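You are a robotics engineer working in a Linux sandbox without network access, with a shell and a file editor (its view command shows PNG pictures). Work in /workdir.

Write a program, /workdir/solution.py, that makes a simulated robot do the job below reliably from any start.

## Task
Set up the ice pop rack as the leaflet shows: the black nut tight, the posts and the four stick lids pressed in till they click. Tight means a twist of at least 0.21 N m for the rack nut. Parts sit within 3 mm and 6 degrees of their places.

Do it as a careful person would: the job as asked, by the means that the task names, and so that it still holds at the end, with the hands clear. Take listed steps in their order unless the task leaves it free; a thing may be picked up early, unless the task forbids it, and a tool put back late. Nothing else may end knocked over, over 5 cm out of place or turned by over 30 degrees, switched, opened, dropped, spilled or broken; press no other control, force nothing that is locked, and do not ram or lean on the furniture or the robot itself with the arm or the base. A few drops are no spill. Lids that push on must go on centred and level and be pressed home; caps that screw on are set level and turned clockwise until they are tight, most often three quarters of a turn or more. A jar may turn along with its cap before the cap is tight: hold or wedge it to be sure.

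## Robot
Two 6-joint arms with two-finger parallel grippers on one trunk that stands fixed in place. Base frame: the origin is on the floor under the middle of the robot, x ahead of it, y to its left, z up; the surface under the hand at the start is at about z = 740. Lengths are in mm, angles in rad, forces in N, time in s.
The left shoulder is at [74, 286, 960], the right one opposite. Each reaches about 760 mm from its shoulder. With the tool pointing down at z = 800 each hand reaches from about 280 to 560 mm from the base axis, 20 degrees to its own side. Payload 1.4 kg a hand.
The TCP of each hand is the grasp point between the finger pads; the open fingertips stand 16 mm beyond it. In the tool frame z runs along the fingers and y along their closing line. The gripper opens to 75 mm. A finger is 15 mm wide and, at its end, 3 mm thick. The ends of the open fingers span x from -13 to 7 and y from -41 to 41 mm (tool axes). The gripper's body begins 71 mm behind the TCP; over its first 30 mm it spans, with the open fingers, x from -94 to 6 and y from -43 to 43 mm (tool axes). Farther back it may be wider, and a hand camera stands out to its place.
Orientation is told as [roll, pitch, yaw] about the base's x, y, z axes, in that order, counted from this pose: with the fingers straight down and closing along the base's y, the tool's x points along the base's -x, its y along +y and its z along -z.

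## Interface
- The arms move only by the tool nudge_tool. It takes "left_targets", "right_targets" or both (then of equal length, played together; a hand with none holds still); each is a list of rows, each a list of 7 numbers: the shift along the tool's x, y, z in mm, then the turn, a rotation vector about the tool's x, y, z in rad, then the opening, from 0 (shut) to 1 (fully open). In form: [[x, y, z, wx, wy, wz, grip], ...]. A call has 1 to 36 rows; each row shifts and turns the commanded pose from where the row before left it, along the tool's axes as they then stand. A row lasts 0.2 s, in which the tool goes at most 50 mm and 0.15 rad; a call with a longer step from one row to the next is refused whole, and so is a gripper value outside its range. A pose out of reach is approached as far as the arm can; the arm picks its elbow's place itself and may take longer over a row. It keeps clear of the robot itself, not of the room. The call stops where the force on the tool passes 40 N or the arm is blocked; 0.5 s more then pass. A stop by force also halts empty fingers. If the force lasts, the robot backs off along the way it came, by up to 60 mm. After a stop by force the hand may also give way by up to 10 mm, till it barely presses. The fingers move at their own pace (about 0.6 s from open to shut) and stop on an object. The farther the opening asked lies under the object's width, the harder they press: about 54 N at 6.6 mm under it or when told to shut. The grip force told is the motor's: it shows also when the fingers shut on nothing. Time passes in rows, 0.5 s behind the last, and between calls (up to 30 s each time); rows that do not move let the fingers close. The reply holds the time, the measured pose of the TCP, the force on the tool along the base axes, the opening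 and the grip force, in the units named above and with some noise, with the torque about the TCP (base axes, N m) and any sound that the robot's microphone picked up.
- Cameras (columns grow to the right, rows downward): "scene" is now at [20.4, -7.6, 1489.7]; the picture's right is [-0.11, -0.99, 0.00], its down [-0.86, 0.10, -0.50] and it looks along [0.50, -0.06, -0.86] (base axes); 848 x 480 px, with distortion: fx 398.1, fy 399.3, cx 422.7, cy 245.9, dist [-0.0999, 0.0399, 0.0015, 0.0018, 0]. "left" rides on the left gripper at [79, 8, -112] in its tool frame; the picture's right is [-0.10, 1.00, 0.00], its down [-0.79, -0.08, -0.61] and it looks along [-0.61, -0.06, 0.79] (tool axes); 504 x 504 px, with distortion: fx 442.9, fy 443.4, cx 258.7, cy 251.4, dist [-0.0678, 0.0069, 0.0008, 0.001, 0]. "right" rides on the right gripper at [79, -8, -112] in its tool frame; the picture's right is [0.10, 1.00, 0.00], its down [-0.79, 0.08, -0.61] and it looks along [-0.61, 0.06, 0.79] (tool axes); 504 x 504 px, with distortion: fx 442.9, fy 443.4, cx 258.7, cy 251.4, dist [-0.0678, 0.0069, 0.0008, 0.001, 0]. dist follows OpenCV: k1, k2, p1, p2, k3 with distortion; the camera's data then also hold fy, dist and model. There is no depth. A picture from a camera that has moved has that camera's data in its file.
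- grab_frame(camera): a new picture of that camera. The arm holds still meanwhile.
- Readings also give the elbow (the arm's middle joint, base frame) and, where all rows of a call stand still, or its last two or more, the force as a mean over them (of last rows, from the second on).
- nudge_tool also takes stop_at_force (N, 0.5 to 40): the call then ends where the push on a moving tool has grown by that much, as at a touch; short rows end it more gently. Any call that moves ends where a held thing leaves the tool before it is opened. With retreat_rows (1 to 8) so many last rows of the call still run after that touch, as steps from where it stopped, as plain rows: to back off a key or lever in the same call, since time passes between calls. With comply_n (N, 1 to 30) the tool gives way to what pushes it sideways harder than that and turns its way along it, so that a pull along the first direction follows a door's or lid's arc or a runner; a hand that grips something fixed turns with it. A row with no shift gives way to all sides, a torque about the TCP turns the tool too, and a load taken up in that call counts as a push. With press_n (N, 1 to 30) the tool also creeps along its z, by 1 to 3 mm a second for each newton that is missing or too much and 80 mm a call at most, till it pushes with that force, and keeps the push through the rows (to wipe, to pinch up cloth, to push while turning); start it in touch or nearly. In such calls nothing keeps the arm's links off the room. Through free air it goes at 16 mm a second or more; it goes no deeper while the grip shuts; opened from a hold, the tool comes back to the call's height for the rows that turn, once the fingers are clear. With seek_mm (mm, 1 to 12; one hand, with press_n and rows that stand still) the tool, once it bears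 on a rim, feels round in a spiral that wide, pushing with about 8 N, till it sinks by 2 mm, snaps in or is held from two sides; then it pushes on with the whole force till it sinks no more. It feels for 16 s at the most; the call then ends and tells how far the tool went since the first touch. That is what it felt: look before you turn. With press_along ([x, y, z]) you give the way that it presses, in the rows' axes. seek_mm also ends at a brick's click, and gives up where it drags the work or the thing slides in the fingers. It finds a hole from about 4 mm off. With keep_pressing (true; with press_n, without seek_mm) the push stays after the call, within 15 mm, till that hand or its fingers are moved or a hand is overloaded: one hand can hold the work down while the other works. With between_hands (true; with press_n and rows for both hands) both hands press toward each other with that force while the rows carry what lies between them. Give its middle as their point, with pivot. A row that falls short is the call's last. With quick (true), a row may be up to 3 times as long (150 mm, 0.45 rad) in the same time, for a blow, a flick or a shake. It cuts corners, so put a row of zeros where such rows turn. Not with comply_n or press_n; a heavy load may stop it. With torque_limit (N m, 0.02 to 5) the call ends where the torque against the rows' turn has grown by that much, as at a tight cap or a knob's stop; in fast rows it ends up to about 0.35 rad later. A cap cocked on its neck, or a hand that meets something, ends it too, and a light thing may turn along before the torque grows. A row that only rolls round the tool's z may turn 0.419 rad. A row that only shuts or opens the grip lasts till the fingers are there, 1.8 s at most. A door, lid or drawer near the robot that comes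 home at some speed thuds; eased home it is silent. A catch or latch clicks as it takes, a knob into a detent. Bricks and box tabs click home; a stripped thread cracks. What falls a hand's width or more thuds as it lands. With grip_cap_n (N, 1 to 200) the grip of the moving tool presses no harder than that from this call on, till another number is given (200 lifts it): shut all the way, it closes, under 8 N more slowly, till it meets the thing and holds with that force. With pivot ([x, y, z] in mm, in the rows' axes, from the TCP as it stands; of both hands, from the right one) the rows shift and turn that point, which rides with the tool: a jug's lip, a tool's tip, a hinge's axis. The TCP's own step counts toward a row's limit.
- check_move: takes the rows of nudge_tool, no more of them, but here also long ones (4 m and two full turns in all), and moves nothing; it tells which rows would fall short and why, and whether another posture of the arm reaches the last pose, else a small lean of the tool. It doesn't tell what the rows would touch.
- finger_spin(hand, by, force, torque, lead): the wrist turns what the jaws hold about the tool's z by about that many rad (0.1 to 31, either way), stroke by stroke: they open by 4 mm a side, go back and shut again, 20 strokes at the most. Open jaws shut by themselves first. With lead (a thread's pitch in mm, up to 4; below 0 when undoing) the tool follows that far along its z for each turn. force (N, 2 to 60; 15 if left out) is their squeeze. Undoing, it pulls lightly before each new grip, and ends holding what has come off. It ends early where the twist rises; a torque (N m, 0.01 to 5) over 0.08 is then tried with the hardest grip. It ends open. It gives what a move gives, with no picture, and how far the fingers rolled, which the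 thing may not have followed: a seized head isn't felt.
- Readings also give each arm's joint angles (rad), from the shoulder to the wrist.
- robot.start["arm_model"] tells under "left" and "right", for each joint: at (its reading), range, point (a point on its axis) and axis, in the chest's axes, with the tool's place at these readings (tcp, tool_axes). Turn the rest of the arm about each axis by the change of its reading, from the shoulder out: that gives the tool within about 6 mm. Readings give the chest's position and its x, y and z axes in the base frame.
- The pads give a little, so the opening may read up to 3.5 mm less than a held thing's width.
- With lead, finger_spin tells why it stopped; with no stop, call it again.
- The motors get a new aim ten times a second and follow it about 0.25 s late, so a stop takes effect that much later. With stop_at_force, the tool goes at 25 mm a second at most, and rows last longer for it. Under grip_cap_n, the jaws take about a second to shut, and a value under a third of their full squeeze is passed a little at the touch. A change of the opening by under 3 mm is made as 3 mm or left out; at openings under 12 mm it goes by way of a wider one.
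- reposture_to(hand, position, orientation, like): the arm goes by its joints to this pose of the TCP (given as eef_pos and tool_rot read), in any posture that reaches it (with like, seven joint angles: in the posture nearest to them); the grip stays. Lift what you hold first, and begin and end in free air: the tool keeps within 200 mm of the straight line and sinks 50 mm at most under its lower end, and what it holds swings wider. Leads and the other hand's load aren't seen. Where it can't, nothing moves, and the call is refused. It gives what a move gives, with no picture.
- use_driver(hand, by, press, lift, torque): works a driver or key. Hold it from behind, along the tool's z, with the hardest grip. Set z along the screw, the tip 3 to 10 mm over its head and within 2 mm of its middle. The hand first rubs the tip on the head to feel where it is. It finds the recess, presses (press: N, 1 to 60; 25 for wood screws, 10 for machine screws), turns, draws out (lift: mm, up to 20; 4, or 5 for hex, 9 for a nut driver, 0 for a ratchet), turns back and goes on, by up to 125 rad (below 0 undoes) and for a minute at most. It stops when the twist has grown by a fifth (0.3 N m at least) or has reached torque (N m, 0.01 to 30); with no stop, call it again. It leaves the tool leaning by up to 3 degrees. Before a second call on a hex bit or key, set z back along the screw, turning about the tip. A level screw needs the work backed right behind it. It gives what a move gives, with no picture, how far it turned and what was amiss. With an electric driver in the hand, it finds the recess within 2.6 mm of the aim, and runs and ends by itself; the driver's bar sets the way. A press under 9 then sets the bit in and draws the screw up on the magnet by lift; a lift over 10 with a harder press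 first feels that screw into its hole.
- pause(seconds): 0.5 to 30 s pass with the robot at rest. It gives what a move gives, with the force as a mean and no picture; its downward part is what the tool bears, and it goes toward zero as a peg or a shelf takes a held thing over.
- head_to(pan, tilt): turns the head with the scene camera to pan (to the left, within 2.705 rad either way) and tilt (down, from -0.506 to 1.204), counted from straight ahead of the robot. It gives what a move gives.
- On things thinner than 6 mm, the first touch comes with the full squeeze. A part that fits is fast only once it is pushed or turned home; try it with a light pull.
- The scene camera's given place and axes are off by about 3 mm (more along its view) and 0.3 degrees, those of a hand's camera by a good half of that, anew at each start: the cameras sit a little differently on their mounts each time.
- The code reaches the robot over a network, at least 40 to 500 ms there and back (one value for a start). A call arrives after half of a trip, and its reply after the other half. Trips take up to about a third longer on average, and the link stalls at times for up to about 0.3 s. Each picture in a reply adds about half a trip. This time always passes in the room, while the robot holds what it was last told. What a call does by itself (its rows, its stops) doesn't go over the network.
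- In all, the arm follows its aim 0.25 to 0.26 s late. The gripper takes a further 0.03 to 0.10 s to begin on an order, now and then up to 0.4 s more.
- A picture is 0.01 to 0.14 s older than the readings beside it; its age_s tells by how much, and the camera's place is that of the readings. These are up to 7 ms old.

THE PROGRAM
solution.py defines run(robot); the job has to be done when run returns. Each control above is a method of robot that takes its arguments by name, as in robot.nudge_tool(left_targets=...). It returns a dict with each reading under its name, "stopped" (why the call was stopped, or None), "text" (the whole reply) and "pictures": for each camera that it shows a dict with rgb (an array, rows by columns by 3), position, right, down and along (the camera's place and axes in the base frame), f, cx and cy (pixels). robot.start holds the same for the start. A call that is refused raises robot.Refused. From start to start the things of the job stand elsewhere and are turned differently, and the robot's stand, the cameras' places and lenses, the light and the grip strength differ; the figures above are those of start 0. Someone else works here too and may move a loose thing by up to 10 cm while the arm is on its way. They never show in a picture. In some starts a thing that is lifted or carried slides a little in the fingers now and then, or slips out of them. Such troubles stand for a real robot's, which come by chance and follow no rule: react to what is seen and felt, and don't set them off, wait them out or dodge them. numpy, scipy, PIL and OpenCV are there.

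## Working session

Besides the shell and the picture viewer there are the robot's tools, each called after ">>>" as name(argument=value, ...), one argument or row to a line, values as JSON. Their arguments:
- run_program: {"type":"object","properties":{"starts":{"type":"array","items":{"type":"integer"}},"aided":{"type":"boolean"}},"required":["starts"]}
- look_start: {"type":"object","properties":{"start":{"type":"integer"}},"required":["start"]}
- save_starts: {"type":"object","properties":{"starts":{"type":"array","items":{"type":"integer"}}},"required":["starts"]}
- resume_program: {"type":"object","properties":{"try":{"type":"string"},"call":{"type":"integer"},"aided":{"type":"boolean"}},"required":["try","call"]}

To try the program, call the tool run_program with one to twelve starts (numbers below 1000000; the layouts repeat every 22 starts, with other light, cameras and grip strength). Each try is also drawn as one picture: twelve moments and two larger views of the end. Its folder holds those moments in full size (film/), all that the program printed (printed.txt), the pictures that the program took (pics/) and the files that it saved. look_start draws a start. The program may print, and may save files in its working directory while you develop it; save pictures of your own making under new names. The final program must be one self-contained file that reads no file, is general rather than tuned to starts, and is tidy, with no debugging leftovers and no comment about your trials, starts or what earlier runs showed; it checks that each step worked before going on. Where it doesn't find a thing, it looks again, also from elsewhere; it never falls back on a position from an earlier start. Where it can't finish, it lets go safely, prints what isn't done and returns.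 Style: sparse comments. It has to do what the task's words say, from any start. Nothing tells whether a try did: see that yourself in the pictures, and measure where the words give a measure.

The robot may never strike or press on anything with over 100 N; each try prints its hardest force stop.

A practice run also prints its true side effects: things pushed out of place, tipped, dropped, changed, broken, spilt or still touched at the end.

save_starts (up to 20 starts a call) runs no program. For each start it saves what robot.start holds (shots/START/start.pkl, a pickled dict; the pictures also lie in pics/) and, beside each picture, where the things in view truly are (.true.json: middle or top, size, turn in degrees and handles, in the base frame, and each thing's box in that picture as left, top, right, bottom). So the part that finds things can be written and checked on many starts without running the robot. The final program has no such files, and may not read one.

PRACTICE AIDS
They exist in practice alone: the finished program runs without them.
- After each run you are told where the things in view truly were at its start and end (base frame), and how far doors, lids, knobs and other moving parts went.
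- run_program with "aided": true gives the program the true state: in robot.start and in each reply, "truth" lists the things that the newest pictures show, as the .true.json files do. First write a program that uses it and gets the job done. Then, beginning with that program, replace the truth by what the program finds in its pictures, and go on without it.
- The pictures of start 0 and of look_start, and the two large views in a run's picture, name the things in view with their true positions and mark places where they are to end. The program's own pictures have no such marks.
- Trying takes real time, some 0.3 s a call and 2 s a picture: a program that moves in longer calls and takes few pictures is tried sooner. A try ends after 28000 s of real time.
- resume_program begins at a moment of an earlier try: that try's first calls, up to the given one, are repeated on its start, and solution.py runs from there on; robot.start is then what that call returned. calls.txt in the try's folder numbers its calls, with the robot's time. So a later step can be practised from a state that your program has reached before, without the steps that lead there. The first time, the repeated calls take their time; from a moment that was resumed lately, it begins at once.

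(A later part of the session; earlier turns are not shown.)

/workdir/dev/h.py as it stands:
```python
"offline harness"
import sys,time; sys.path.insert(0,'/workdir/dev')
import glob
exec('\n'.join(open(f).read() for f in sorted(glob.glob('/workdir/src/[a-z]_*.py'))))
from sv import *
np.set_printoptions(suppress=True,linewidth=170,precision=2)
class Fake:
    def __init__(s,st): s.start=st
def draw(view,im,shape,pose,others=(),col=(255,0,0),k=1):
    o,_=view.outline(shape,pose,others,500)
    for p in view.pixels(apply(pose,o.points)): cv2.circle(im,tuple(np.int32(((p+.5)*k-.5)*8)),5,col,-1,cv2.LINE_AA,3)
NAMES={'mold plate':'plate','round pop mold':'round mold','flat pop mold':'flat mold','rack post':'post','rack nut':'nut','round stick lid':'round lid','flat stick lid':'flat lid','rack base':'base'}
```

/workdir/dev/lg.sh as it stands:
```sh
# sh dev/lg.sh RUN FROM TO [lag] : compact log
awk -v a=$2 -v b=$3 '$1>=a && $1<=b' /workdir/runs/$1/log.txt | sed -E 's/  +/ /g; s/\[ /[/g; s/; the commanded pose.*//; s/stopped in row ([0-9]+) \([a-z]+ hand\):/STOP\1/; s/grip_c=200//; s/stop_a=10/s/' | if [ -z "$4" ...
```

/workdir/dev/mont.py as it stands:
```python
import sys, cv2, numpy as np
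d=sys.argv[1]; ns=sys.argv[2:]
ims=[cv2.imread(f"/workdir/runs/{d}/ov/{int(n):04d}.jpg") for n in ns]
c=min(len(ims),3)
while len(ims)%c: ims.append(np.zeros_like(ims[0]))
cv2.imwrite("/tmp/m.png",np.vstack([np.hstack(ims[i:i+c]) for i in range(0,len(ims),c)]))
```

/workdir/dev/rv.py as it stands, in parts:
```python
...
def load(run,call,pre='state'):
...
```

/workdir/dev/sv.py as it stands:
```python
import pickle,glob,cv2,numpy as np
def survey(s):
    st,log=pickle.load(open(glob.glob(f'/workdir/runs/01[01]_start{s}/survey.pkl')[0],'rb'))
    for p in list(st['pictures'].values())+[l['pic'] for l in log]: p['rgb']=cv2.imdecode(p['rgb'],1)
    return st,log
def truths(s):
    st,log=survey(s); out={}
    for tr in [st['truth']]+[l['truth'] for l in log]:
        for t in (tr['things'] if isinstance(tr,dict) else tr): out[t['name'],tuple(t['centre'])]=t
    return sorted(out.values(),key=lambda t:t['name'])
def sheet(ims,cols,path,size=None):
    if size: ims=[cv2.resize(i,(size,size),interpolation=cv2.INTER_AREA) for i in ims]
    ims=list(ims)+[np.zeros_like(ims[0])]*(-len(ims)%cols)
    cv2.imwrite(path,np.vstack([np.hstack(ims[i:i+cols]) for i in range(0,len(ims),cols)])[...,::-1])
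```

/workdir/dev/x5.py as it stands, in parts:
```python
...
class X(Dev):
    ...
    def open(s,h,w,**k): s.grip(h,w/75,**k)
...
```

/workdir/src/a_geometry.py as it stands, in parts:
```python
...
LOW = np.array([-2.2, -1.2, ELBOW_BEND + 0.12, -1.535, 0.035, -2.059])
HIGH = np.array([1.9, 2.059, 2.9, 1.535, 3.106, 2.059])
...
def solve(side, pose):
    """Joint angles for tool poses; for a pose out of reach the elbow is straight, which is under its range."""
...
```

```bash
cd /workdir/dev; cat > /tmp/sl.py <<'EOF'
from h import *
import pickle,os
np.set_printoptions(precision=2,suppress=True)
for d in sorted(glob.glob('/workdir/runs/021_*')+glob.glob('/workdir/runs/019_*')):
    out=[]
    for f in sorted(glob.glob(d+'/lk/*.pkl')):
        s=pickle.load(open(f,'rb'))
        for k,a in enumerate(s['arms']):
            q=solve(1-2*k,a['command']); m=np.minimum(q-LOW,HIGH-q)
            if m.min()<0.035 and not(d.endswith('t29') and int(f[-8:-4])>590): out.append('%s%s J%d %.2f'%(f[-8:-4],'lr'[k],m.argmin()+1,m.min()))
    print(d[-12:],out)
EOF
PYTHONPATH=. python /tmp/sl.py; cd ..; W=230 sh dev/lg.sh 021_start49 200 312 lag | cut -c1-200 | head -150
```

```text
200 403.5 - r 4 at [493.9 -130.8 851.2] lag [3.8 0.4 3. ] [1.2 -1.2 -0.2] F [-1.9 -0.7 1. ] Tz 0.13 w 22.2 held [523.7 -52.2 833.7] s 
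201 405.2 - r 3 at [496.1 -130.5 850.2] lag [0. 0. 0.] [0. 0. 0.] F [-3.2 -1.2 3.3] Tz 0.12 w 22.2 held [526.3 -51.7 833.8] s STOP3 the force on the tool changed by as much as was asked
202 406.9 - r 4 at [497.6 -128.9 850.1] lag [3. 0.4 5.9] [0.7 -1.1 -0.3] F [-0.5 -0.6 -1.4] Tz 0.01 w 22.2 held [527.9 -50. 834.8] 
203 408.5 - r 4 at [494. -130. 857.9] lag [2.6 0.8 6.5] [0.7 -0.9 0.1] F [0.5 -0.8 -2.7] Tz 0.01 w 22.2 held [521.8 -50.7 840. ] 
204 409.5 - r 1 at [493.3 -130.1 858.7] lag [2.8 1.2 6.3] [0.8 -1.2 0.2] F [-0.6 -0.4 -1.9] Tz 0.00 w 22.2 held [520.6 -50.7 840.7] 
205 411.4 - r 5 at [493.7 -129.1 850.2] lag [2.7 0.7 4.6] [0.7 -1. 0. ] F [-0.3 -0.1 -0.5] Tz -0.01 w 22.2 held [520.8 -49.5 832.6] s 
206 412.8 - r 3 at [494.8 -128.5 849.4] lag [1.6 0.1 1.8] [0.4 -0.4 0. ] F [-2.6 -1.6 1.1] Tz 0.10 w 22.2 held [522.1 -48.8 832.4] s 
207 414.2 - r 3 at [495.3 -127.9 850.1] lag [2.3 0.7 5.6] [0.6 -1. 0. ] F [0. 0.1 -0.3] Tz -0.01 w 22.2 held [522.4 -48.1 833.4] 
208 414.2 tracked [8.7 0.6 -19.5] [1.5 -18.6 1.3]
208 414.2 look 1.0s base 0.61 d0.3; plate 0.78 d18.4;
209 419.7 - r 16 at [511.9 -135.2 854. ] lag [2. 1.2 3. ] [0. -0.5 -0.2] F [-0.7 -1. -1.9] Tz 0.03 w 22.2 held [520.8 -55. 843.4] 
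210 421.2 - r 3 at [511.4 -133.9 852.3] lag [1.3 0.2 2.6] [-0.2 -0.4 -0.4] F [0.7 1.1 -1.7] Tz -0.03 w 22.2 held [520.1 -53.7 841.2] 
211 422.2 - r 1 at [511. -134.8 852.4] lag [0.9 -0. 2.4] [-0.6 -0.6 -0.2] F [1.1 0.9 -0.9] Tz -0.02 w 22.2 held [520.3 -54.7 841.4] 
212 423.2 - r 1 at [510.6 -133.9 851.3] lag [1.1 -1.1 3.1] [-0.6 -0.2 -0. ] F [2.1 0.2 -1.1] Tz -0.01 w 22.2 held [520. -53.9 839.9] 
213 425.0 - r 4 at [512.3 -133.5 849.4] lag [0. 0. 0.] [0. 0. 0.] F [-1.3 -0.5 2.2] Tz 0.04 w 22.0 held [521.5 -53.4 838.2] s STOP4 the force on the tool changed by as much as was asked
214 426.0 - r 1 at [512.5 -134.9 850.2] lag [0.8 0.3 2.3] [-0.5 -0.2 0.1] F [-1.2 -0.5 0.3] Tz 0.06 w 22.0 held [521.9 -54.8 838.9] 
215 427.6 - r 4 at [516.1 -134.2 851.4] lag [3.4 2.2 3.7] [0.4 -0.8 0.4] F [-0.6 0.2 -2.3] Tz -0.07 w 22.0 held [521.6 -54. 838.7] 
216 429.1 - r 3 at [516.8 -134.4 851.5] lag [5.3 4.2 5.2] [1.3 -1.7 0.6] F [-2.5 -0.6 -1.2] Tz -0.15 w 22.0 held [522.1 -54.2 838.7] 
217 430.5 - r 3 at [516.9 -134.1 850.2] lag [7. 5.9 8. ] [1.5 -2.4 0.8] F [-2. 0.4 -1.4] Tz -0.15 w 22.0 held [522.2 -53.8 838.5] 
218 431.9 - r 3 at [516.7 -133. 850.6] lag [9. 6.6 10.2] [1.6 -2.9 0.7] F [-2.5 -0.7 -1.3] Tz -0.06 w 22.0 held [521.7 -52.7 839. ] 
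219 433.3 - r 3 at [517. -134.8 849.7] lag [5.6 3.8 5.4] [1.3 -2. 0.1] F [-3.9 -0.3 0. ] Tz 0.03 w 22.0 held [522.5 -54.5 837.9] 
220 434.7 - r 4 at [516.5 -134.9 849.3] lag [0. 0. 0.] [0. 0. 0.] F [-0.2 1.4 0. ] Tz -0.13 w 22.0 held [521.9 -54.6 837.5] s STOP3 the force on the tool changed by as much as was asked
221 436.4 - r 4 at [516.8 -134.8 849.5] lag [5.6 1.9 4.1] [1. -1.3 -0.4] F [-2.1 -0.8 0.5] Tz 0.03 w 22.0 held [522.2 -54.4 838. ] 
222 438.1 - r 4 at [511.5 -131.5 850.7] lag [2.7 2.5 5.2] [1.4 -0.9 -1.9] F [3.1 -0.3 -2.1] Tz 0.47 w 22.0 held [519.2 -51.4 839. ] 
223 439.6 - r 3 at [510.3 -131.2 851.9] lag [1.1 2.6 5.2] [2.1 -0.7 -2.9] F [2.9 0.3 -3.8] Tz 0.51 w 22.0 held [518.6 -51.2 839.6] 
224 441.0 - r 3 at [508.2 -131.7 852.7] lag [1.7 3.2 4.6] [2.7 -0.6 -3.1] F [4.6 0.4 -3. ] Tz 0.64 w 22.0 held [517.4 -51.8 840.5] 
225 442.0 - r 1 at [507.7 -132.1 852.7] lag [2.7 4.2 4.1] [3.1 -0.9 -3.1] F [-0.3 -3.1 -3. ] Tz 0.68 w 22.0 held [517.3 -52.2 840.6] 
226 443.8 - r 5 at [507.5 -132.2 848.3] lag [0. 0. 0.] [0. 0. 0.] F [0.3 -0.6 -1.4] Tz 0.02 w 22.0 held [516.3 -52.3 835.8] s STOP5 the force on the tool changed by as much as was asked
227 445.6 - r 5 at [507.6 -132.1 848.7] lag [2.6 4.1 3.7] [2.7 -0.9 -2.6] F [0.9 -1.6 -0.7] Tz 0.68 w 22.0 held [517.2 -52.2 836.6] 
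228 447.4 - r 5 at [512. -135.2 850.3] lag [8. 2.9 5.8] [0.8 -2.1 -0.4] F [-2.2 0.7 -0.1] Tz 0.06 w 21.9 held [519.7 -54.7 841.2] 
229 449.1 - r 4 at [512.4 -136. 848.9] lag [13.1 2.6 9.4] [-0.2 -3.5 1. ] F [-3.9 1. 1.9] Tz -0.29 w 21.9 held [518.9 -55.6 838.7] 
230 450.7 - r 4 at [512. -135.8 848.7] lag [6.3 1.8 4.5] [0.8 -1.6 -0.2] F [-3.7 0.4 0.6] Tz -0.07 w 21.9 held [518.8 -55.3 839. ] 
231 452.3 - r 5 at [510.7 -135.3 847.7] lag [0. 0. 0.] [0. 0. 0.] F [-1.8 -1.1 0.5] Tz 0.07 w 21.7 held [517.5 -54.8 838.2] s STOP4 the force on the tool changed by as much as was asked
232 453.9 - r 4 at [512. -135.3 848.2] lag [4.7 2. 3.7] [0.7 -1.3 -0.2] F [-3.8 -0.9 1.3] Tz 0.01 w 21.5 held [519.1 -54.7 839.4] 
233 455.5 - r 4 at [510.5 -131.8 850.3] lag [6.3 4.8 6.1] [1.5 -1.8 -0.7] F [-2.4 -3.7 1.5] Tz 0.27 w 20.1 held [519.9 -51.9 837.8] 
234 456.9 - r 3 at [510.6 -131.2 851.5] lag [7.9 6.7 7.4] [2.5 -2.2 -1. ] F [-1.5 -3. 1.8] Tz 0.43 w 19.9 held [520.3 -51.4 838.6] 
235 458.4 - r 3 at [510.7 -131.1 851.3] lag [9.4 8.5 9. ] [3.5 -2.7 -1.3] F [-2.5 -3.1 0.4] Tz 0.34 w 19.9 held [520.4 -51.3 838.5] 
236 460.0 - r 4 at [510.9 -132.5 850.2] lag [5.7 3.7 5.3] [1.4 -1.7 -0.4] F [-2.4 -1.6 1.2] Tz 0.25 w 19.9 held [520.5 -52.8 837.2] 
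237 461.5 - r 4 at [509.9 -133.6 849. ] lag [0. 0. 0.] [0. 0. 0.] F [-0.2 -0.7 2.2] Tz 0.06 w 19.9 held [519.6 -53.9 836. ] s STOP4 the force on the tool changed by as much as was asked
238 463.1 - r 4 at [511. -134.6 848.9] lag [4.8 3.2 4.3] [1. -1.4 -0.1] F [-0.5 -0.8 -0.6] Tz 0.01 w 19.9 held [521.1 -54.8 836.1] 
238 463.1 !! SETBACK the plate does not go in
239 465.6 - r 8 at [514.7 -134.3 937.5] lag [2.3 2. 5.2] [0.9 -1.1 -0.2] F [1.1 0.8 -1.4] Tz 0.02 w 19.9 held [525.1 -54.6 925.3] 
240 465.6 tracked [5.5 -0.3 3.9] [0.8 19.5 -0.7]
240 465.6 look 1.1s plate 0.85 d7.9;
240 465.6 J.put plate[522.5 -55. 920.1] l19 right w23 pitch42 skew0 cost0.3 base[521.1 -52.6 828.1] l0 True
241 469.1 - r 5 at [508.7 -136.1 910. ] lag [2.2 3.2 7.9] [1.1 -1.7 -0.3] F [1.4 0.9 -2.4] Tz -0.04 w 19.9 held [517.7 -56.2 892.8] 
241 469.1 J.lower right base[521.1 -52.6 828.1] l0
242 471.9 - r 10 at [510.4 -132.3 874.5] lag [3. 2.8 5.3] [1.6 -1.7 -0.5] F [0.1 0.1 -1.8] Tz -0.01 w 19.9 held [520.1 -52.2 858.3] s 
243 471.9 tracked [-2.8 1.4 -2.6] [-0.7 -18.1 -0.4]
243 471.9 look 0.9s plate 0.83 d4.5;
243 471.9 !! SETBACK the plate has turned in the hand
244 475.6 - r 8 at [509.4 -131.6 964.2] lag [2.6 2.4 8.4] [1.3 -1.6 -0.2] F [0.1 -0.4 -2.3] Tz -0.01 w 19.9 held [520.9 -50.2 952.1] 
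245 475.6 tracked [4. -1.5 10.6] [-0.6 18.6 -0.8]
245 475.6 look 0.9s plate 0.94 d10.1;
245 475.6 J.put plate[524. -52. 945.7] l1 right w23 pitch42 skew0 cost0.3 base[521.1 -52.6 828.1] l0 True
246 478.4 - r 3 at [501.1 -135. 914.9] lag [2.1 2.7 7.6] [1.4 -1.5 -0.6] F [0. 0.2 -0.9] Tz -0.01 w 19.9 held [517.4 -55.7 892.5] 
246 478.4 J.lower right base[521.1 -52.6 828.1] l0
247 481.2 - r 10 at [502.4 -132.5 877.6] lag [3.4 3.1 6.5] [1.4 -1.6 -0.6] F [-0.1 0. -0.8] Tz 0.00 w 19.9 held [520. -52.9 857.4] s 
248 481.2 look 1.0s plate 0.89 d0.1;
249 484.1 - r 3 at [502.7 -131.9 869.3] lag [3.8 2.3 6.7] [1.5 -1.6 -0.6] F [-0.8 0.2 -1.2] Tz 0.03 w 19.9 held [520.6 -52.4 849. ] 
250 485.9 - r 5 at [504.5 -133.1 859.8] lag [2.6 3.3 6.3] [1.6 -1.7 -0.3] F [-0.1 0.2 -0.8] Tz 0.01 w 19.9 held [522.6 -53.6 839.4] s 
251 487.0 - r 1 at [503.5 -131.9 859.8] lag [2.4 3. 7.2] [1.5 -1.5 -0.3] F [0.2 0.4 -2.2] Tz 0.03 w 19.9 held [521.5 -52.3 839.9] 
252 488.0 - r 1 at [502.8 -132.2 859.8] lag [2.9 3. 8.2] [1.5 -1.4 -0.2] F [-1.4 -0.3 -2.2] Tz -0.01 w 19.9 held [520.9 -52.7 839.7] 
253 489.0 - r 1 at [504.2 -132. 860.8] lag [2. 2.7 8.2] [1.4 -1.5 -0.2] F [-0.1 0.6 -1.5] Tz -0.01 w 19.9 held [521.9 -52.4 840.7] 
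254 491.0 - r 5 at [503.4 -132.2 855.4] lag [0. 0. 0.] [0. 0. 0.] F [-0.7 -1.2 -0.3] Tz 0.10 w 19.9 held [521.4 -52.6 835.5] s STOP5 the force on the tool changed by as much as was asked
255 492.6 - r 4 at [501.3 -132.3 856.3] lag [4.1 2.9 7.4] [1.4 -1.7 -0.5] F [-0.2 0.9 -1.1] Tz 0.02 w 19.9 held [518.8 -52.6 836.3] 
256 492.6 look 1.2s base 0.57 d2.9; plate 0.71 d0.7;
257 495.7 - r 3 at [501. -129.8 861.4] lag [4.4 1.5 6.5] [1.5 -1.6 -0.9] F [-0.7 -0.3 -3.2] Tz 0.00 w 19.9 held [519.8 -50.2 841. ] 
258 496.7 - r 1 at [501.5 -131.4 861.3] lag [4.1 1.8 6.1] [1.7 -1.5 -0.7] F [-2. -0.7 -1.5] Tz 0.00 w 19.9 held [521.1 -52. 840.8] 
259 498.6 - r 5 at [502.3 -130.6 854.6] lag [3. 1.3 2.2] [1.2 -0.9 -0.3] F [-4.5 -3.6 4.5] Tz 0.35 w 19.9 held [522.3 -51.1 835.3] s 
260 500.0 - r 3 at [502.4 -131. 855.3] lag [4. 2.2 5.5] [1.6 -1.3 -0.4] F [0.3 -0.5 -2. ] Tz 0.00 w 19.9 held [522.8 -51.6 836.2] 
261 501.4 - r 3 at [499.3 -132.4 858.5] lag [4.5 2.1 7.9] [1.3 -1.6 -0.2] F [1.8 1.3 -2.8] Tz -0.02 w 19.9 held [517.7 -52.6 838.6] 
262 502.6 - r 1 at [499.9 -132.4 861.2] lag [4.3 2.1 7.6] [1.4 -1.7 -0.2] F [0.5 -0.9 -3.3] Tz -0.01 w 19.9 held [517.9 -52.6 840.8] 
263 504.4 - r 5 at [500.5 -132.1 854.5] lag [3.7 1.8 3.9] [1.2 -1.5 -0.3] F [-2.2 -1.1 1.3] Tz 0.16 w 19.9 held [518.6 -52.2 834.5] s 
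264 505.8 - r 3 at [501.4 -131. 853.4] lag [2.9 0.8 1.4] [0.9 -0.9 -0.3] F [-4.4 -1.4 4. ] Tz 0.32 w 19.9 held [519.7 -51.1 834.1] s 
265 507.3 - r 3 at [501.7 -130.4 854.7] lag [4. 1.5 6.3] [1.3 -1.6 -0.3] F [-0.2 0.2 -2.7] Tz -0.02 w 19.9 held [519.9 -50.4 835.7] 
266 508.7 - r 3 at [501.5 -133.8 860.3] lag [3.9 2.2 6.6] [1.4 -1.4 -0.5] F [1.5 1. -2.4] Tz 0.06 w 19.9 held [521.3 -54.5 840. ] 
267 509.7 - r 1 at [501.7 -133.3 861. ] lag [3.4 2.4 6.4] [1.7 -1.7 -0.7] F [-1.3 -2. -0.9] Tz -0.02 w 19.9 held [521.4 -54. 840.4] 
268 510.7 - r 1 at [500.5 -133.7 860.2] lag [4.1 2.9 7.1] [1.7 -1.8 -0.7] F [-0.1 0.1 -1.7] Tz 0.03 w 19.9 held [520.5 -54.3 840. ] 
269 511.8 - r 1 at [500.8 -132.8 861. ] lag [4.6 2.6 7. ] [1.6 -1.8 -0.8] F [0.9 0.1 -2.6] Tz 0.00 w 19.9 held [520.7 -53.4 840.9] 
270 513.6 - r 5 at [502.6 -132.6 854.3] lag [3.3 2.1 3.5] [1.1 -1.3 -0.6] F [-0.7 -1.1 -0.3] Tz 0.06 w 19.9 held [523.1 -53.2 834.8] s 
271 515.0 - r 3 at [503.7 -132.5 851.6] lag [2.3 2. 2.6] [0.9 -1. -0.4] F [2.1 0.6 -1.6] Tz -0.12 w 19.9 held [524.6 -53.1 832.7] s 
272 516.5 - r 3 at [504.1 -133.1 852.2] lag [4.1 3.2 6.5] [1.6 -1.8 -0.4] F [-0.6 -0.5 -1.1] Tz 0.00 w 19.9 held [525.5 -53.8 833.2] 
273 518.1 - r 4 at [501.4 -129.5 860.3] lag [4.6 2.6 7.1] [1.4 -1.7 0.2] F [0.1 -0.5 -1.8] Tz 0.03 w 19.9 held [519.8 -49.8 840.4] 
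274 519.1 - r 1 at [502. -129.6 860.4] lag [4.5 2.1 7.5] [1.1 -1.6 0.1] F [1.2 0.6 -1.7] Tz 0.01 w 19.9 held [519.4 -49.6 840.6] 
275 520.9 - r 5 at [503.6 -129.7 854.6] lag [2.7 1.8 3.6] [1. -1.1 -0.1] F [-3.5 -1.4 2.7] Tz 0.27 w 19.9 held [521. -49.6 834.9] s 
276 522.4 - r 3 at [504.5 -129.3 852.8] lag [1.9 1.6 1.9] [0.8 -0.8 -0.2] F [-5.7 -3.2 4.1] Tz 0.35 w 19.9 held [521.8 -49.2 833.3] s 
277 523.8 - r 3 at [505. -128.9 854.5] lag [3.9 1.7 5.9] [1.4 -1.5 -0.2] F [-0.9 0. -1.8] Tz 0.04 w 19.9 held [521.9 -48.8 834.7] 
278 523.8 tracked [-2.7 -0.9 5.5] [-0.7 -0.8 1.3]
278 523.8 look 1.2s base 0.57 d0.8; plate 0.77 d6.6;
279 527.3 - r 5 at [491.9 -133.2 860.1] lag [3.9 2.7 6.4] [1.3 -1.5 -0.5] F [0.4 -0.2 -2.1] Tz 0.04 w 19.9 held [518.3 -55.5 839.5] 
280 528.3 - r 1 at [491.7 -133.3 860.9] lag [3.8 3.3 6.7] [1.2 -1.5 -0.7] F [1.1 -1.1 -2.7] Tz 0.03 w 19.9 held [517.9 -55.6 840.4] 
281 530.1 - r 5 at [491.9 -131.8 853.6] lag [3.6 2.4 4.4] [1. -1.4 -0.5] F [-3. -2.1 2.2] Tz 0.24 w 19.9 held [518.9 -54.2 833.3] s 
282 531.5 - r 3 at [493.2 -130.6 853.1] lag [2.4 1.3 1.3] [0.7 -0.9 -0.5] F [-4.4 -2. 3.9] Tz 0.33 w 19.9 held [520.4 -53. 833.4] s 
283 532.9 - r 3 at [494. -129.8 854.4] lag [3.1 2.6 5.4] [1.3 -1.3 -0.6] F [-0.4 -0.3 -1.5] Tz 0.01 w 19.9 held [521.4 -52.3 834.8] 
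284 534.5 - r 4 at [499.4 -132. 859.8] lag [3.4 3.5 7.1] [1.2 -1.5 -0.2] F [-0.4 0.2 -2.7] Tz 0.01 w 19.9 held [522.8 -53.4 839.1] 
285 535.6 - r 1 at [498.7 -131.2 861.4] lag [4.3 3.7 7. ] [1.2 -1.6 0.1] F [-0.6 -1. -2.2] Tz 0.04 w 19.9 held [522. -52.5 840.7] 
286 536.6 - r 1 at [499.5 -130.3 862. ] lag [4.5 3. 6.4] [1.6 -1.8 -0.3] F [-0.9 -0.8 -1.4] Tz 0.00 w 19.9 held [521.8 -51.5 840.7] 
287 537.6 - r 1 at [499.8 -130.7 861.6] lag [4.5 2.8 6.1] [1.5 -1.5 -0.5] F [1.1 1. -1. ] Tz 0.02 w 19.9 held [522.5 -51.8 841.1] 
288 539.4 - r 5 at [501.1 -130.5 854.6] lag [3.1 2.4 2.7] [1.1 -1.1 -0.5] F [-1.7 -1.4 0.4] Tz 0.11 w 19.9 held [524.3 -51.6 834.7] s 
289 540.8 - r 3 at [502.6 -129.4 853.6] lag [1.7 1.3 0.1] [0.8 -0.7 -0.4] F [-4.9 -2.3 3.6] Tz 0.31 w 19.9 held [526. -50.4 834.2] s 
290 542.3 - r 3 at [503. -129.7 854.8] lag [4. 3.1 5. ] [1.2 -1.2 -0.5] F [-0.6 0.5 -0.9] Tz 0.04 w 19.9 held [526.6 -50.7 835.8] 
291 543.9 - r 4 at [490.5 -128.1 859.9] lag [3.2 2.6 6.3] [1.3 -1.7 -0.6] F [0.8 -0.9 -2.4] Tz 0.00 w 19.9 held [517.4 -50.7 839. ] 
292 544.9 - r 1 at [488.7 -128.3 860.5] lag [4.2 2.1 7.1] [1.2 -1.9 -0.6] F [0.6 -0.1 -1.9] Tz -0.01 w 19.9 held [515.8 -50.9 839.8] 
293 545.9 - r 1 at [489.9 -128.8 862.1] lag [4.1 2.1 6.3] [1. -1.8 -0.6] F [0.3 0.2 -2.2] Tz -0.01 w 19.9 held [517.2 -51.3 841.8] 
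294 547.8 - r 5 at [491.2 -128.3 853.2] lag [2.7 1.7 4.4] [0.9 -1.4 -0.5] F [-2.7 -1.9 1. ] Tz 0.12 w 19.9 held [518.8 -50.9 832.8] s 
295 549.2 - r 3 at [491.8 -128.4 852.4] lag [2.2 1.9 1.6] [0.8 -1. -0.4] F [-3.6 -1. 3.7] Tz 0.23 w 19.9 held [519.7 -51.1 832.4] s 
296 550.6 - r 3 at [492.1 -127.1 853.8] lag [3.8 0.8 4.9] [1.1 -1.6 -0.5] F [-1.2 -1.4 -0.9] Tz 0.06 w 19.9 held [520.1 -49.9 833.8] 
297 552.5 - r 5 at [498.6 -137. 859.7] lag [4. 2.6 6.7] [1.4 -1.3 -0.2] F [-0.9 -0.3 -1.3] Tz 0.00 w 19.9 held [521.4 -58.3 838.6] 
298 553.6 - r 1 at [498.9 -135.7 862.6] lag [3.6 3.3 5.5] [1.3 -1.6 -0.4] F [1.7 0.2 -3.3] Tz -0.03 w 19.9 held [520.9 -56.7 842. ] 
299 554.6 - r 1 at [498.6 -135. 861. ] lag [3.6 3.3 5.8] [1.2 -1.5 -0.4] F [-0.2 -0.7 -0.6] Tz 0.00 w 19.9 held [520.8 -56. 840.4] 
300 556.4 - r 5 at [499.1 -133.1 854. ] lag [3.1 1.4 3.1] [0.9 -1. -0.5] F [-1.4 -0.4 0.7] Tz 0.07 w 19.9 held [521.6 -54. 833.9] s 
301 557.9 - r 3 at [500.1 -132.8 852.9] lag [2.3 1.1 0.6] [0.6 -0.5 -0.5] F [-6.4 -2.3 5.3] Tz 0.38 w 19.9 held [522.6 -53.5 833.5] s 
302 559.3 - r 3 at [500.7 -131.5 854. ] lag [2.9 2.1 4.7] [1.1 -1.3 -0.5] F [0.6 0.2 -0.1] Tz 0.00 w 19.9 held [523.3 -52.3 834.9] 
303 561.1 - r 5 at [492.4 -126.7 859.2] lag [4. 2.2 6.5] [1.5 -1.4 -0.8] F [0.3 -0.6 -2.3] Tz -0.01 w 19.9 held [519.8 -49.4 838.1] 
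304 562.1 - r 1 at [493.5 -127.4 862.6] lag [3.8 2.7 5.4] [1.4 -1.7 -0.5] F [1.8 -0.5 -3.5] Tz 0.01 w 19.9 held [521.7 -50.4 841.8] 
305 563.1 - r 1 at [493.5 -126.3 861.5] lag [3.6 2.3 5.2] [1.4 -1.4 -0.5] F [0.4 0.8 -1.3] Tz 0.03 w 19.9 held [521.4 -49.1 840.9] 
306 565.0 - r 5 at [494.2 -125.2 854.4] lag [2.9 0.7 2.1] [1. -1.2 -0.4] F [-2.6 -1.9 2.4] Tz 0.12 w 19.9 held [522.2 -47.9 834.4] s 
307 566.4 - r 3 at [494.6 -125.5 853.4] lag [2.6 1.1 -0.5] [0.7 -0.7 -0.3] F [-4.2 -1.5 2.9] Tz 0.30 w 19.9 held [522.9 -48.2 834. ] s 
308 567.9 - r 3 at [494.8 -125.8 854.2] lag [3.4 2.6 4.5] [1.2 -1.1 -0.2] F [-0.4 0.9 -0.9] Tz -0.07 w 19.9 held [523.7 -48.6 835.2] 
308 567.9 !! SETBACK the plate does not go in
309 570.3 - r 8 at [494.4 -125.9 942.2] lag [3.8 2.2 7.4] [1.5 -1.9 -0.5] F [0. -1.2 -3. ] Tz 0.00 w 19.9 held [523.1 -48.8 922.8] 
309 570.3 J.set_down right
310 574.7 - r 17 at [684.3 -507.7 809.7] lag [3.4 0.2 3.9] [0.5 -1.1 0.1] F [-0.4 0.5 -1.3] Tz 0.01 w 19.9 held [700.5 -428.2 785.8] 
311 578.1 - r 13 at [684.6 -507.8 757.3] lag [3.2 0.2 4.2] [0.4 -1.1 0.1] F [-2.2 1.9 -1.2] Tz -0.06 w 19.9 held [700.7 -428.2 733.5] s 
311 578.1 J.let_go right
311 578.1 W.lose plate[701.2 -428.2 735.9] l11
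312 579.4 - r 1 at [685.5 -507.6 758.6] lag [2.3 -0. 2.9] [0.3 -0.9 0.2] F [-0.3 0. 1.3] Tz -0.02 w 34.0  Traceback (most recent call last):
  File "/tmp/sl.py", line 1, in <module>
    from h import *
  File "/workdir/dev/h.py", line 4, in <module>
    exec('\n'.join(open(f).read() for f in sorted(glob.glob('/workdir/src/[a-z]_*.py'))))
    ~~~~^^^^^^^^^^^^^^^^^^^^^^^^^^^^^^^^^^^^^^^^^^^^^^^^^^^^^^^^^^^^^^^^^^^^^^^^^^^^^^^^^
  File "<string>", line 11, in <module>
ModuleNotFoundError: No module named 'cv2'
```

```bash
cd /workdir/dev; cp /tmp/sl.py sl.py; python sl.py; cd ..; W=230 sh dev/lg.sh 021_start49 160 200 | cut -c1-200; ls runs/021_start49/ov | sed -n 25,50p | tr '\n' ' '
```

```text
/019_start22 []
/019_start23 []
/019_start24 []
/019_start25 []
/019_start26 []
/019_start27 []
/019_start33 []
/019_start34 []
/019_start39 []
/021_start29 []
/021_start31 []
/021_start36 []
/021_start38 []
/021_start40 []
/021_start44 []
/021_start45 []
/021_start46 []
/021_start49 []
/021_start57 []
160 345.9 look 0.3s plate 0.68 d2.7;
161 347.9 - r 1 at [630.4 -118.8 811.9] F [-0.1 0.4 0.1] Tz -0.03 w 36.5  
162 349.9 - r 6 at [656.9 -118.9 780.5] F [-2.5 -0.3 0.6] Tz -0.02 w 36.5 
163 350.9 - r 1 at [654.9 -121.2 777.2] F [0.4 -0.4 0.2] Tz 0.00 w 36.5 
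164 352.0 - r 1 at [655.6 -120.2 779.7] F [-1.1 0.3 0.2] Tz 0.00 w 36.5 
165 354.0 - r 6 at [669.7 -120.2 766.5] F [-2. 0.2 -0.2] Tz 0.01 w 36.5 s 
166 355.2 - r 1 at [669.8 -120.6 765.2] F [0. 0. 0.9] Tz 0.04 w 22.4  
167 356.8 - r 4 at [665.1 -123.7 785.6] F [2.1 0.6 -1.9] Tz 0.03 w 22.4 held [671.5 -43.9 772.8] 
168 356.8 tracked [0.8 0.3 15.7] [-2.3 17.8 -1.9]
168 356.8 look 0.8s plate 0.85 d12.1;
168 356.8 J.put plate[677.1 -43.9 764.6] l19 right w23 pitch42 skew0 cost0.3 base[521.2 -53. 828.1] l0 True
169 360.5 - r 8 at [494.3 -133.9 914.6] F [0.8 0.3 -1.3] Tz 0.02 w 22.2 held [515.9 -55.3 894.5] 
169 360.5 J.lower right base[521.2 -53. 828.1] l0
170 363.4 - r 10 at [499.1 -132.1 874.1] F [-1. 0.4 -1.2] Tz -0.03 w 22.2 held [521.8 -53.3 856.4] s 
171 363.4 tracked [-2.9 0.3 5. ] [0.8 -0.7 0.5]
171 363.4 look 0.9s base 0.65 d0.7; plate 0.90 d7.2;
172 366.2 - r 3 at [493.2 -131.6 872.8] F [0.6 0.3 -2.4] Tz -0.03 w 22.2 held [521.2 -52.5 855. ] 
173 366.2 look 0.9s base 0.61 d0.3; plate 0.89 d0.4;
174 368.9 - r 3 at [492. -130.9 868.6] F [0.2 0.3 -1.7] Tz 0.01 w 22.2 held [520.5 -51.8 850.8] 
175 369.9 - r 1 at [492.7 -132.9 866.9] F [-0.4 0.5 -1.8] Tz -0.02 w 22.2 held [521.3 -53.9 849.2] 
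176 371.8 - r 5 at [492.6 -132.2 856.5] F [-1.3 -0.6 -0.7] Tz -0.02 w 22.2 held [521.2 -53.2 838.8] s 
177 372.8 - r 1 at [493.5 -132.8 857.1] F [0.1 0.8 -1.9] Tz -0.01 w 22.2 held [522. -53.7 839.7] 
178 373.8 - r 1 at [492.6 -131.2 858.2] F [-0.4 0.6 -2.7] Tz 0.01 w 22.2 held [520.7 -52. 840.5] 
179 374.8 - r 1 at [491.9 -132.2 858.5] F [0.2 -0.2 -2.8] Tz 0.01 w 22.2 held [520.2 -53.2 840.5] 
180 375.9 - r 1 at [493.2 -132.2 859.2] F [-0.1 1.2 -2.3] Tz 0.00 w 22.2 held [521.6 -53.2 841.3] 
181 377.7 - r 5 at [493.6 -132.1 850.4] F [-0.9 -0.7 0. ] Tz 0.01 w 22.2 held [522.4 -53.1 832.8] s 
182 379.1 - r 3 at [494.8 -131.5 849.2] F [-5.7 -2.2 3. ] Tz 0.29 w 22.2 held [523.8 -52.3 832.6] s 
183 380.5 - r 3 at [495.5 -130.3 850. ] F [0.3 -0.5 -0.4] Tz 0.00 w 22.2 held [524.8 -51.2 833.8] 
184 380.5 look 1.1s base 0.66 d1.7; plate 0.72 d0.1;
185 383.4 - r 3 at [492.6 -131.4 856. ] F [0.6 0. -2.3] Tz 0.06 w 22.2 held [521.7 -52.7 837.7] 
186 384.5 - r 1 at [493.7 -130.6 860.1] F [0.6 0.4 -2.3] Tz 0.01 w 22.2 held [523.4 -52. 842.4] 
187 385.5 - r 1 at [492.5 -130.9 858.7] F [0.1 0.5 -2.4] Tz -0.01 w 22.2 held [521.6 -52.1 841. ] 
188 387.4 - r 5 at [493.4 -129.8 850.4] F [-4.5 -2.1 2.8] Tz 0.30 w 22.2 held [522.7 -51. 832.9] s 
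189 388.8 - r 3 at [495. -128.1 850.2] F [-2.8 -2.1 3.2] Tz 0.20 w 22.2 held [524.3 -49.1 833.4] s 
190 390.3 - r 3 at [495.6 -128.1 851.3] F [0.7 1.4 -1.8] Tz -0.04 w 22.2 held [524.8 -49. 834.7] 
191 391.7 - r 3 at [490.8 -131. 855.9] F [-0.6 1. -1.9] Tz 0.00 w 22.2 held [518.7 -51.8 837.7] 
192 392.7 - r 1 at [491.3 -131.7 858.8] F [1.4 1.2 -2.2] Tz 0.00 w 22.2 held [519.1 -52.5 840.7] 
193 394.6 - r 5 at [491.7 -132.4 849.9] F [-0.6 -0.3 -0.8] Tz 0.02 w 22.2 held [519.6 -53. 832.2] s 
194 396.0 - r 3 at [492.4 -132.6 849.2] F [-0.9 0.3 0.4] Tz 0.10 w 22.2 held [520.3 -53.2 832.1] s 
195 397.4 - r 3 at [491.9 -133.3 850. ] F [0.5 0.2 -1.3] Tz 0.02 w 22.2 held [519.8 -53.8 833. ] 
196 398.8 - r 3 at [492. -133. 857.8] F [0.3 0.1 -2.4] Tz -0.03 w 22.2 held [521. -54.1 840. ] 
197 399.8 - r 1 at [493.6 -131.8 859.9] F [-0.8 -0.8 -1.9] Tz 0.06 w 22.2 held [523.7 -53.3 842.2] 
198 400.8 - r 1 at [493.2 -133. 857.7] F [0.2 0.4 -0.6] Tz -0.02 w 22.2 held [523.2 -54.5 840. ] 
199 401.9 - r 1 at [493.1 -132.9 858.1] F [-0.6 0.2 -0.4] Tz 0.03 w 22.2 held [522.7 -54.4 840. ] 
200 403.5 - r 4 at [493.9 -130.8 851.2] F [-1.9 -0.7 1. ] Tz 0.13 w 22.2 held [523.7 -52.2 833.7] s 
0113.jpg 0115.jpg 0118.jpg 0125.jpg 0127.jpg 0137.jpg 0145.jpg 0160.jpg 0168.jpg 0171.jpg 0173.jpg 0184.jpg 0208.jpg 0240.jpg 0243.jpg 0245.jpg 0248.jpg 0256.jpg 0278.jpg 0315.jpg 0317.jpg 0319.jpg 0327.jpg 0331.jpg 0333.jpg 0335.jpg 
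```

```bash
cd /workdir; python dev/mont.py 021_start49 168 171 173 184 208 240 243 245 248 256 278 2>&1 | tail -3
```

```text
(no output)
```

View /tmp/m.png

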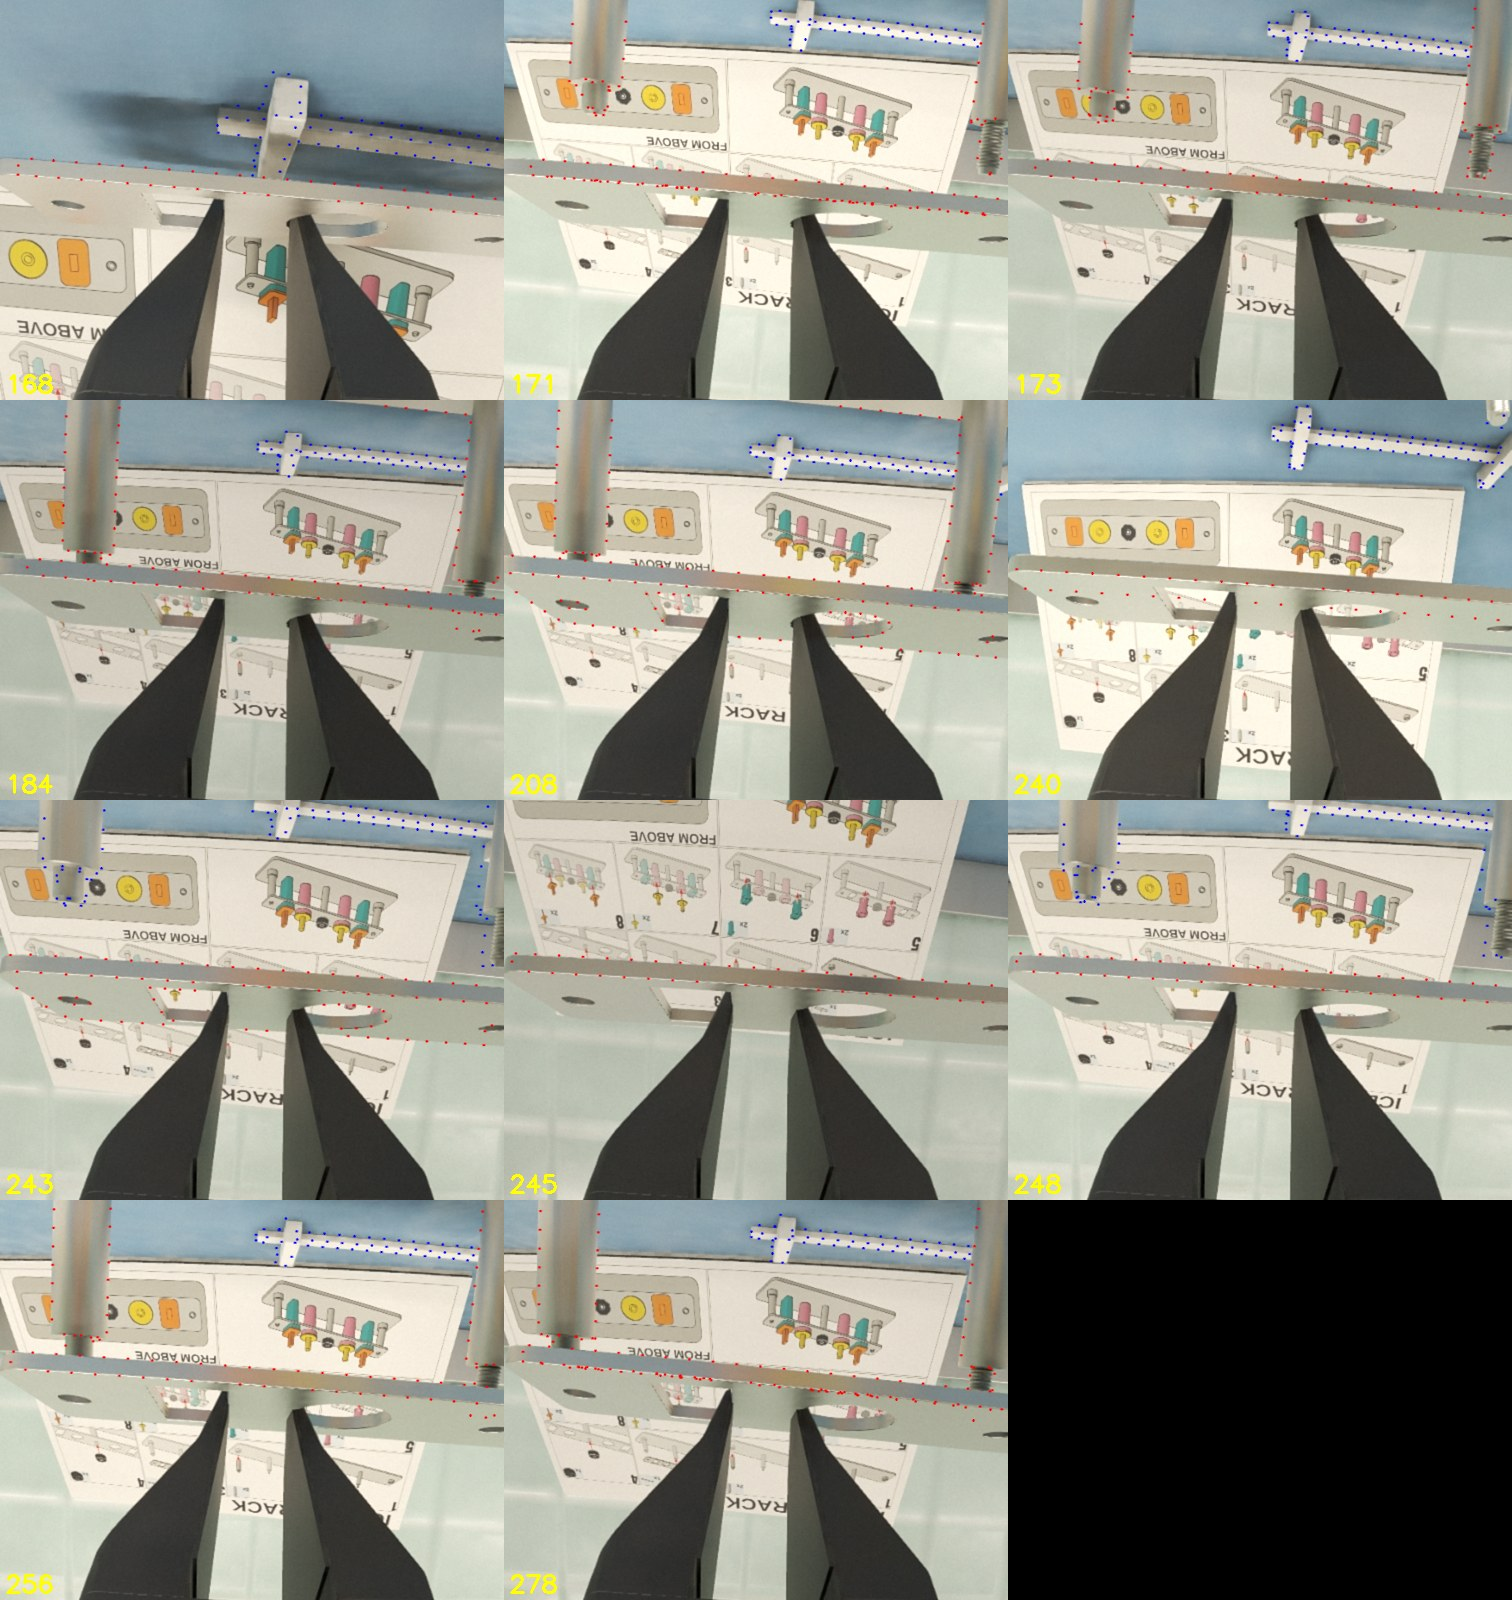

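```bash
cd /workdir/dev; cat t5.py; cat rv.py; cat mont.py
```

```text
"replay look + confirm at a call"
from rv import *
ims=[]
for a in sys.argv[1:]:
    run,call,kind=a.split(':'); run='017_start'+run if '_' not in run else run; call=int(call); kind=kind.replace('_',' ')
    w,v=at(run,call); arm=v.arm
    t=min(w.all(kind),key=lambda t:norm(t.middle()-apply(arm.tool(),np.array([0,0,70.])))); old=t.place(); oldc=v.into@old
    arm.picture=lambda: picture(picmap(run)[call])
    v2=w.look(arm); v2.rgb=v.rgb; s=v2.used.get(t,0); w.confirm(v2,t); kept=t in w.things
    t2=min(w.all(kind),key=lambda t:norm(t.middle()-apply(old,t.shape.middle))) if w.all(kind) else t
    print(a,'cam z %.2f'%v2.camera[2,2],'%.2f'%s,'kept' if kept else 'LOST',apply(old,t.shape.middle),'l%.0f'%np.degrees(lean(old)),'->',t2.middle(),'l%.0f'%np.degrees(lean(t2.pose)),'%.2f'%v2.used.get(t2,0))
    uv=v2.pixels(t2.middle()).astype(int); x,y=np.clip(uv,[95,70],[405,430])
    box=(x-95,y-70,x+95,y+70); ims.append(crop(v2,[(t.shape,t2.place()),(t.shape,v2.camera@oldc)],box,2))
    m=np.uint8(np.dstack([v2.tints[t.tint]*255]*3))[box[1]:box[3],box[0]:box[2]]; ims.append(cv2.resize(m,None,fx=2,fy=2))
sheet(ims,4,'/tmp/m.png')
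"rebuild views of a run: job = load(run, state); v = view(job, run, call)"
from h import *
import json, re, os, pickle
def picmap(run):
    calls=[int(l.split()[0]) for l in open(f'/workdir/runs/{run}/calls.txt') if 'grab_frame' in l]
    if run>='020': calls=sorted(int(f[5:9]) for f in os.listdir(f'/workdir/runs/{run}/lk'))
    files=sorted((f for f in glob.glob(f'/workdir/runs/{run}/pics/*.png') if '/000_' not in f),key=lambda f:int(os.path.basename(f).split('_')[0]))
    assert len(calls)==len(files),(len(calls),len(files))
    return dict(zip(calls,files))
def picture(f):
    p=json.load(open(f[:-3]+'json')); p['rgb']=cv2.imread(f)[...,::-1].copy(); return p
def width(run,call,name):
    w=75.
    for l in open(f'/workdir/runs/{run}/log.txt'):
        m=re.match(r'\s*(\d+) +\S+ +- (.) .* w ([\d.]+)',l)
        if m and int(m[1])<call and m[2]==name[0]: w=float(m[3])
    return w
def load(run,call,pre='state'):
    st=pickle.load(open(f'/workdir/runs/{run}/{pre}_{call:04d}.pkl','rb'))
    start={'pictures':{n:picture(f'/workdir/runs/{run}/pics/000_{n}.png') for n in ('left','right')}}
    for n in ('left','right'): start.update({n+'_eef_pos':[300,0,950],n+'_tool_rot':[0,0,0],n+'_ft_force':[0,0,0],n+'_torque':[0,0,0],n+'_grip_width':75})
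    job=Job(Fake(start)); w=job.world
    for a,d in zip(w.arms,st['arms']): a.__dict__.update(d)
    w.covariance,w.seated,w.lost=np.float64(st['cov']),st['seated'],st['lost']
    if 'scenery' in st: w.scenery=np.float32(st['scenery'])+740
    w.things=[Thing(*t[:3]) for t in st['things']]
    for t,rec in zip(w.things,st['things']):
        if len(rec)>3 and rec[3]: t.holder=w.arms[rec[3]=='right']; t.holder.held=t
    if w.things: w.rack.shape=rack_shape(w.seated)
    return job
def view(job,run,call):
    f=picmap(run)[call]; p=picture(f); arm=job.world.arms['right' in f]
    arm.pose=camera_pose(p)@inv(arm.lens_mount@twist(np.mean(arm.lens_offsets,0))); arm.q=solve(arm.side,arm.pose); arm.width=width(run,call,arm.name)
    v=View(arm,p); v.rgb=p['rgb']; v.call=call; job.world.attend(v); return v
def show(items,path='/tmp/m.png',cols=3):
    ims=[]
    for v,poses in items:
        im=v.rgb[:400].copy()
        for k,(shape,pose) in enumerate(poses): draw(v,im,shape,pose,col=[(255,0,0),(0,0,255),(0,200,0),(255,255,0)][k%4])
        cv2.putText(im,str(v.call),(5,392),0,.8,(255,255,0),2); ims.append(im)
    sheet(ims,min(cols,len(ims)),path)
def at(run,call):
    "the world just before the look at this call, and its view"
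    job=load(run,call,'lk/look'); return job.world,view(job,run,call)
def crop(v,poses,box,k=3):
    x0,y0,x1,y1=box; im=cv2.resize(v.rgb,None,fx=k,fy=k,interpolation=cv2.INTER_CUBIC)
    for n,(shape,pose) in enumerate(poses): draw(v,im,shape,pose,col=[(255,0,0),(0,0,255),(255,255,0)][n%3],k=k)
    return im[y0*k:y1*k,x0*k:x1*k]
import sys, cv2, numpy as np
d=sys.argv[1]; ns=sys.argv[2:]
ims=[cv2.imread(f"/workdir/runs/{d}/ov/{int(n):04d}.jpg") for n in ns]
c=min(len(ims),3)
while len(ims)%c: ims.append(np.zeros_like(ims[0]))
cv2.imwrite("/tmp/m.png",np.vstack([np.hstack(ims[i:i+c]) for i in range(0,len(ims),c)]))
```

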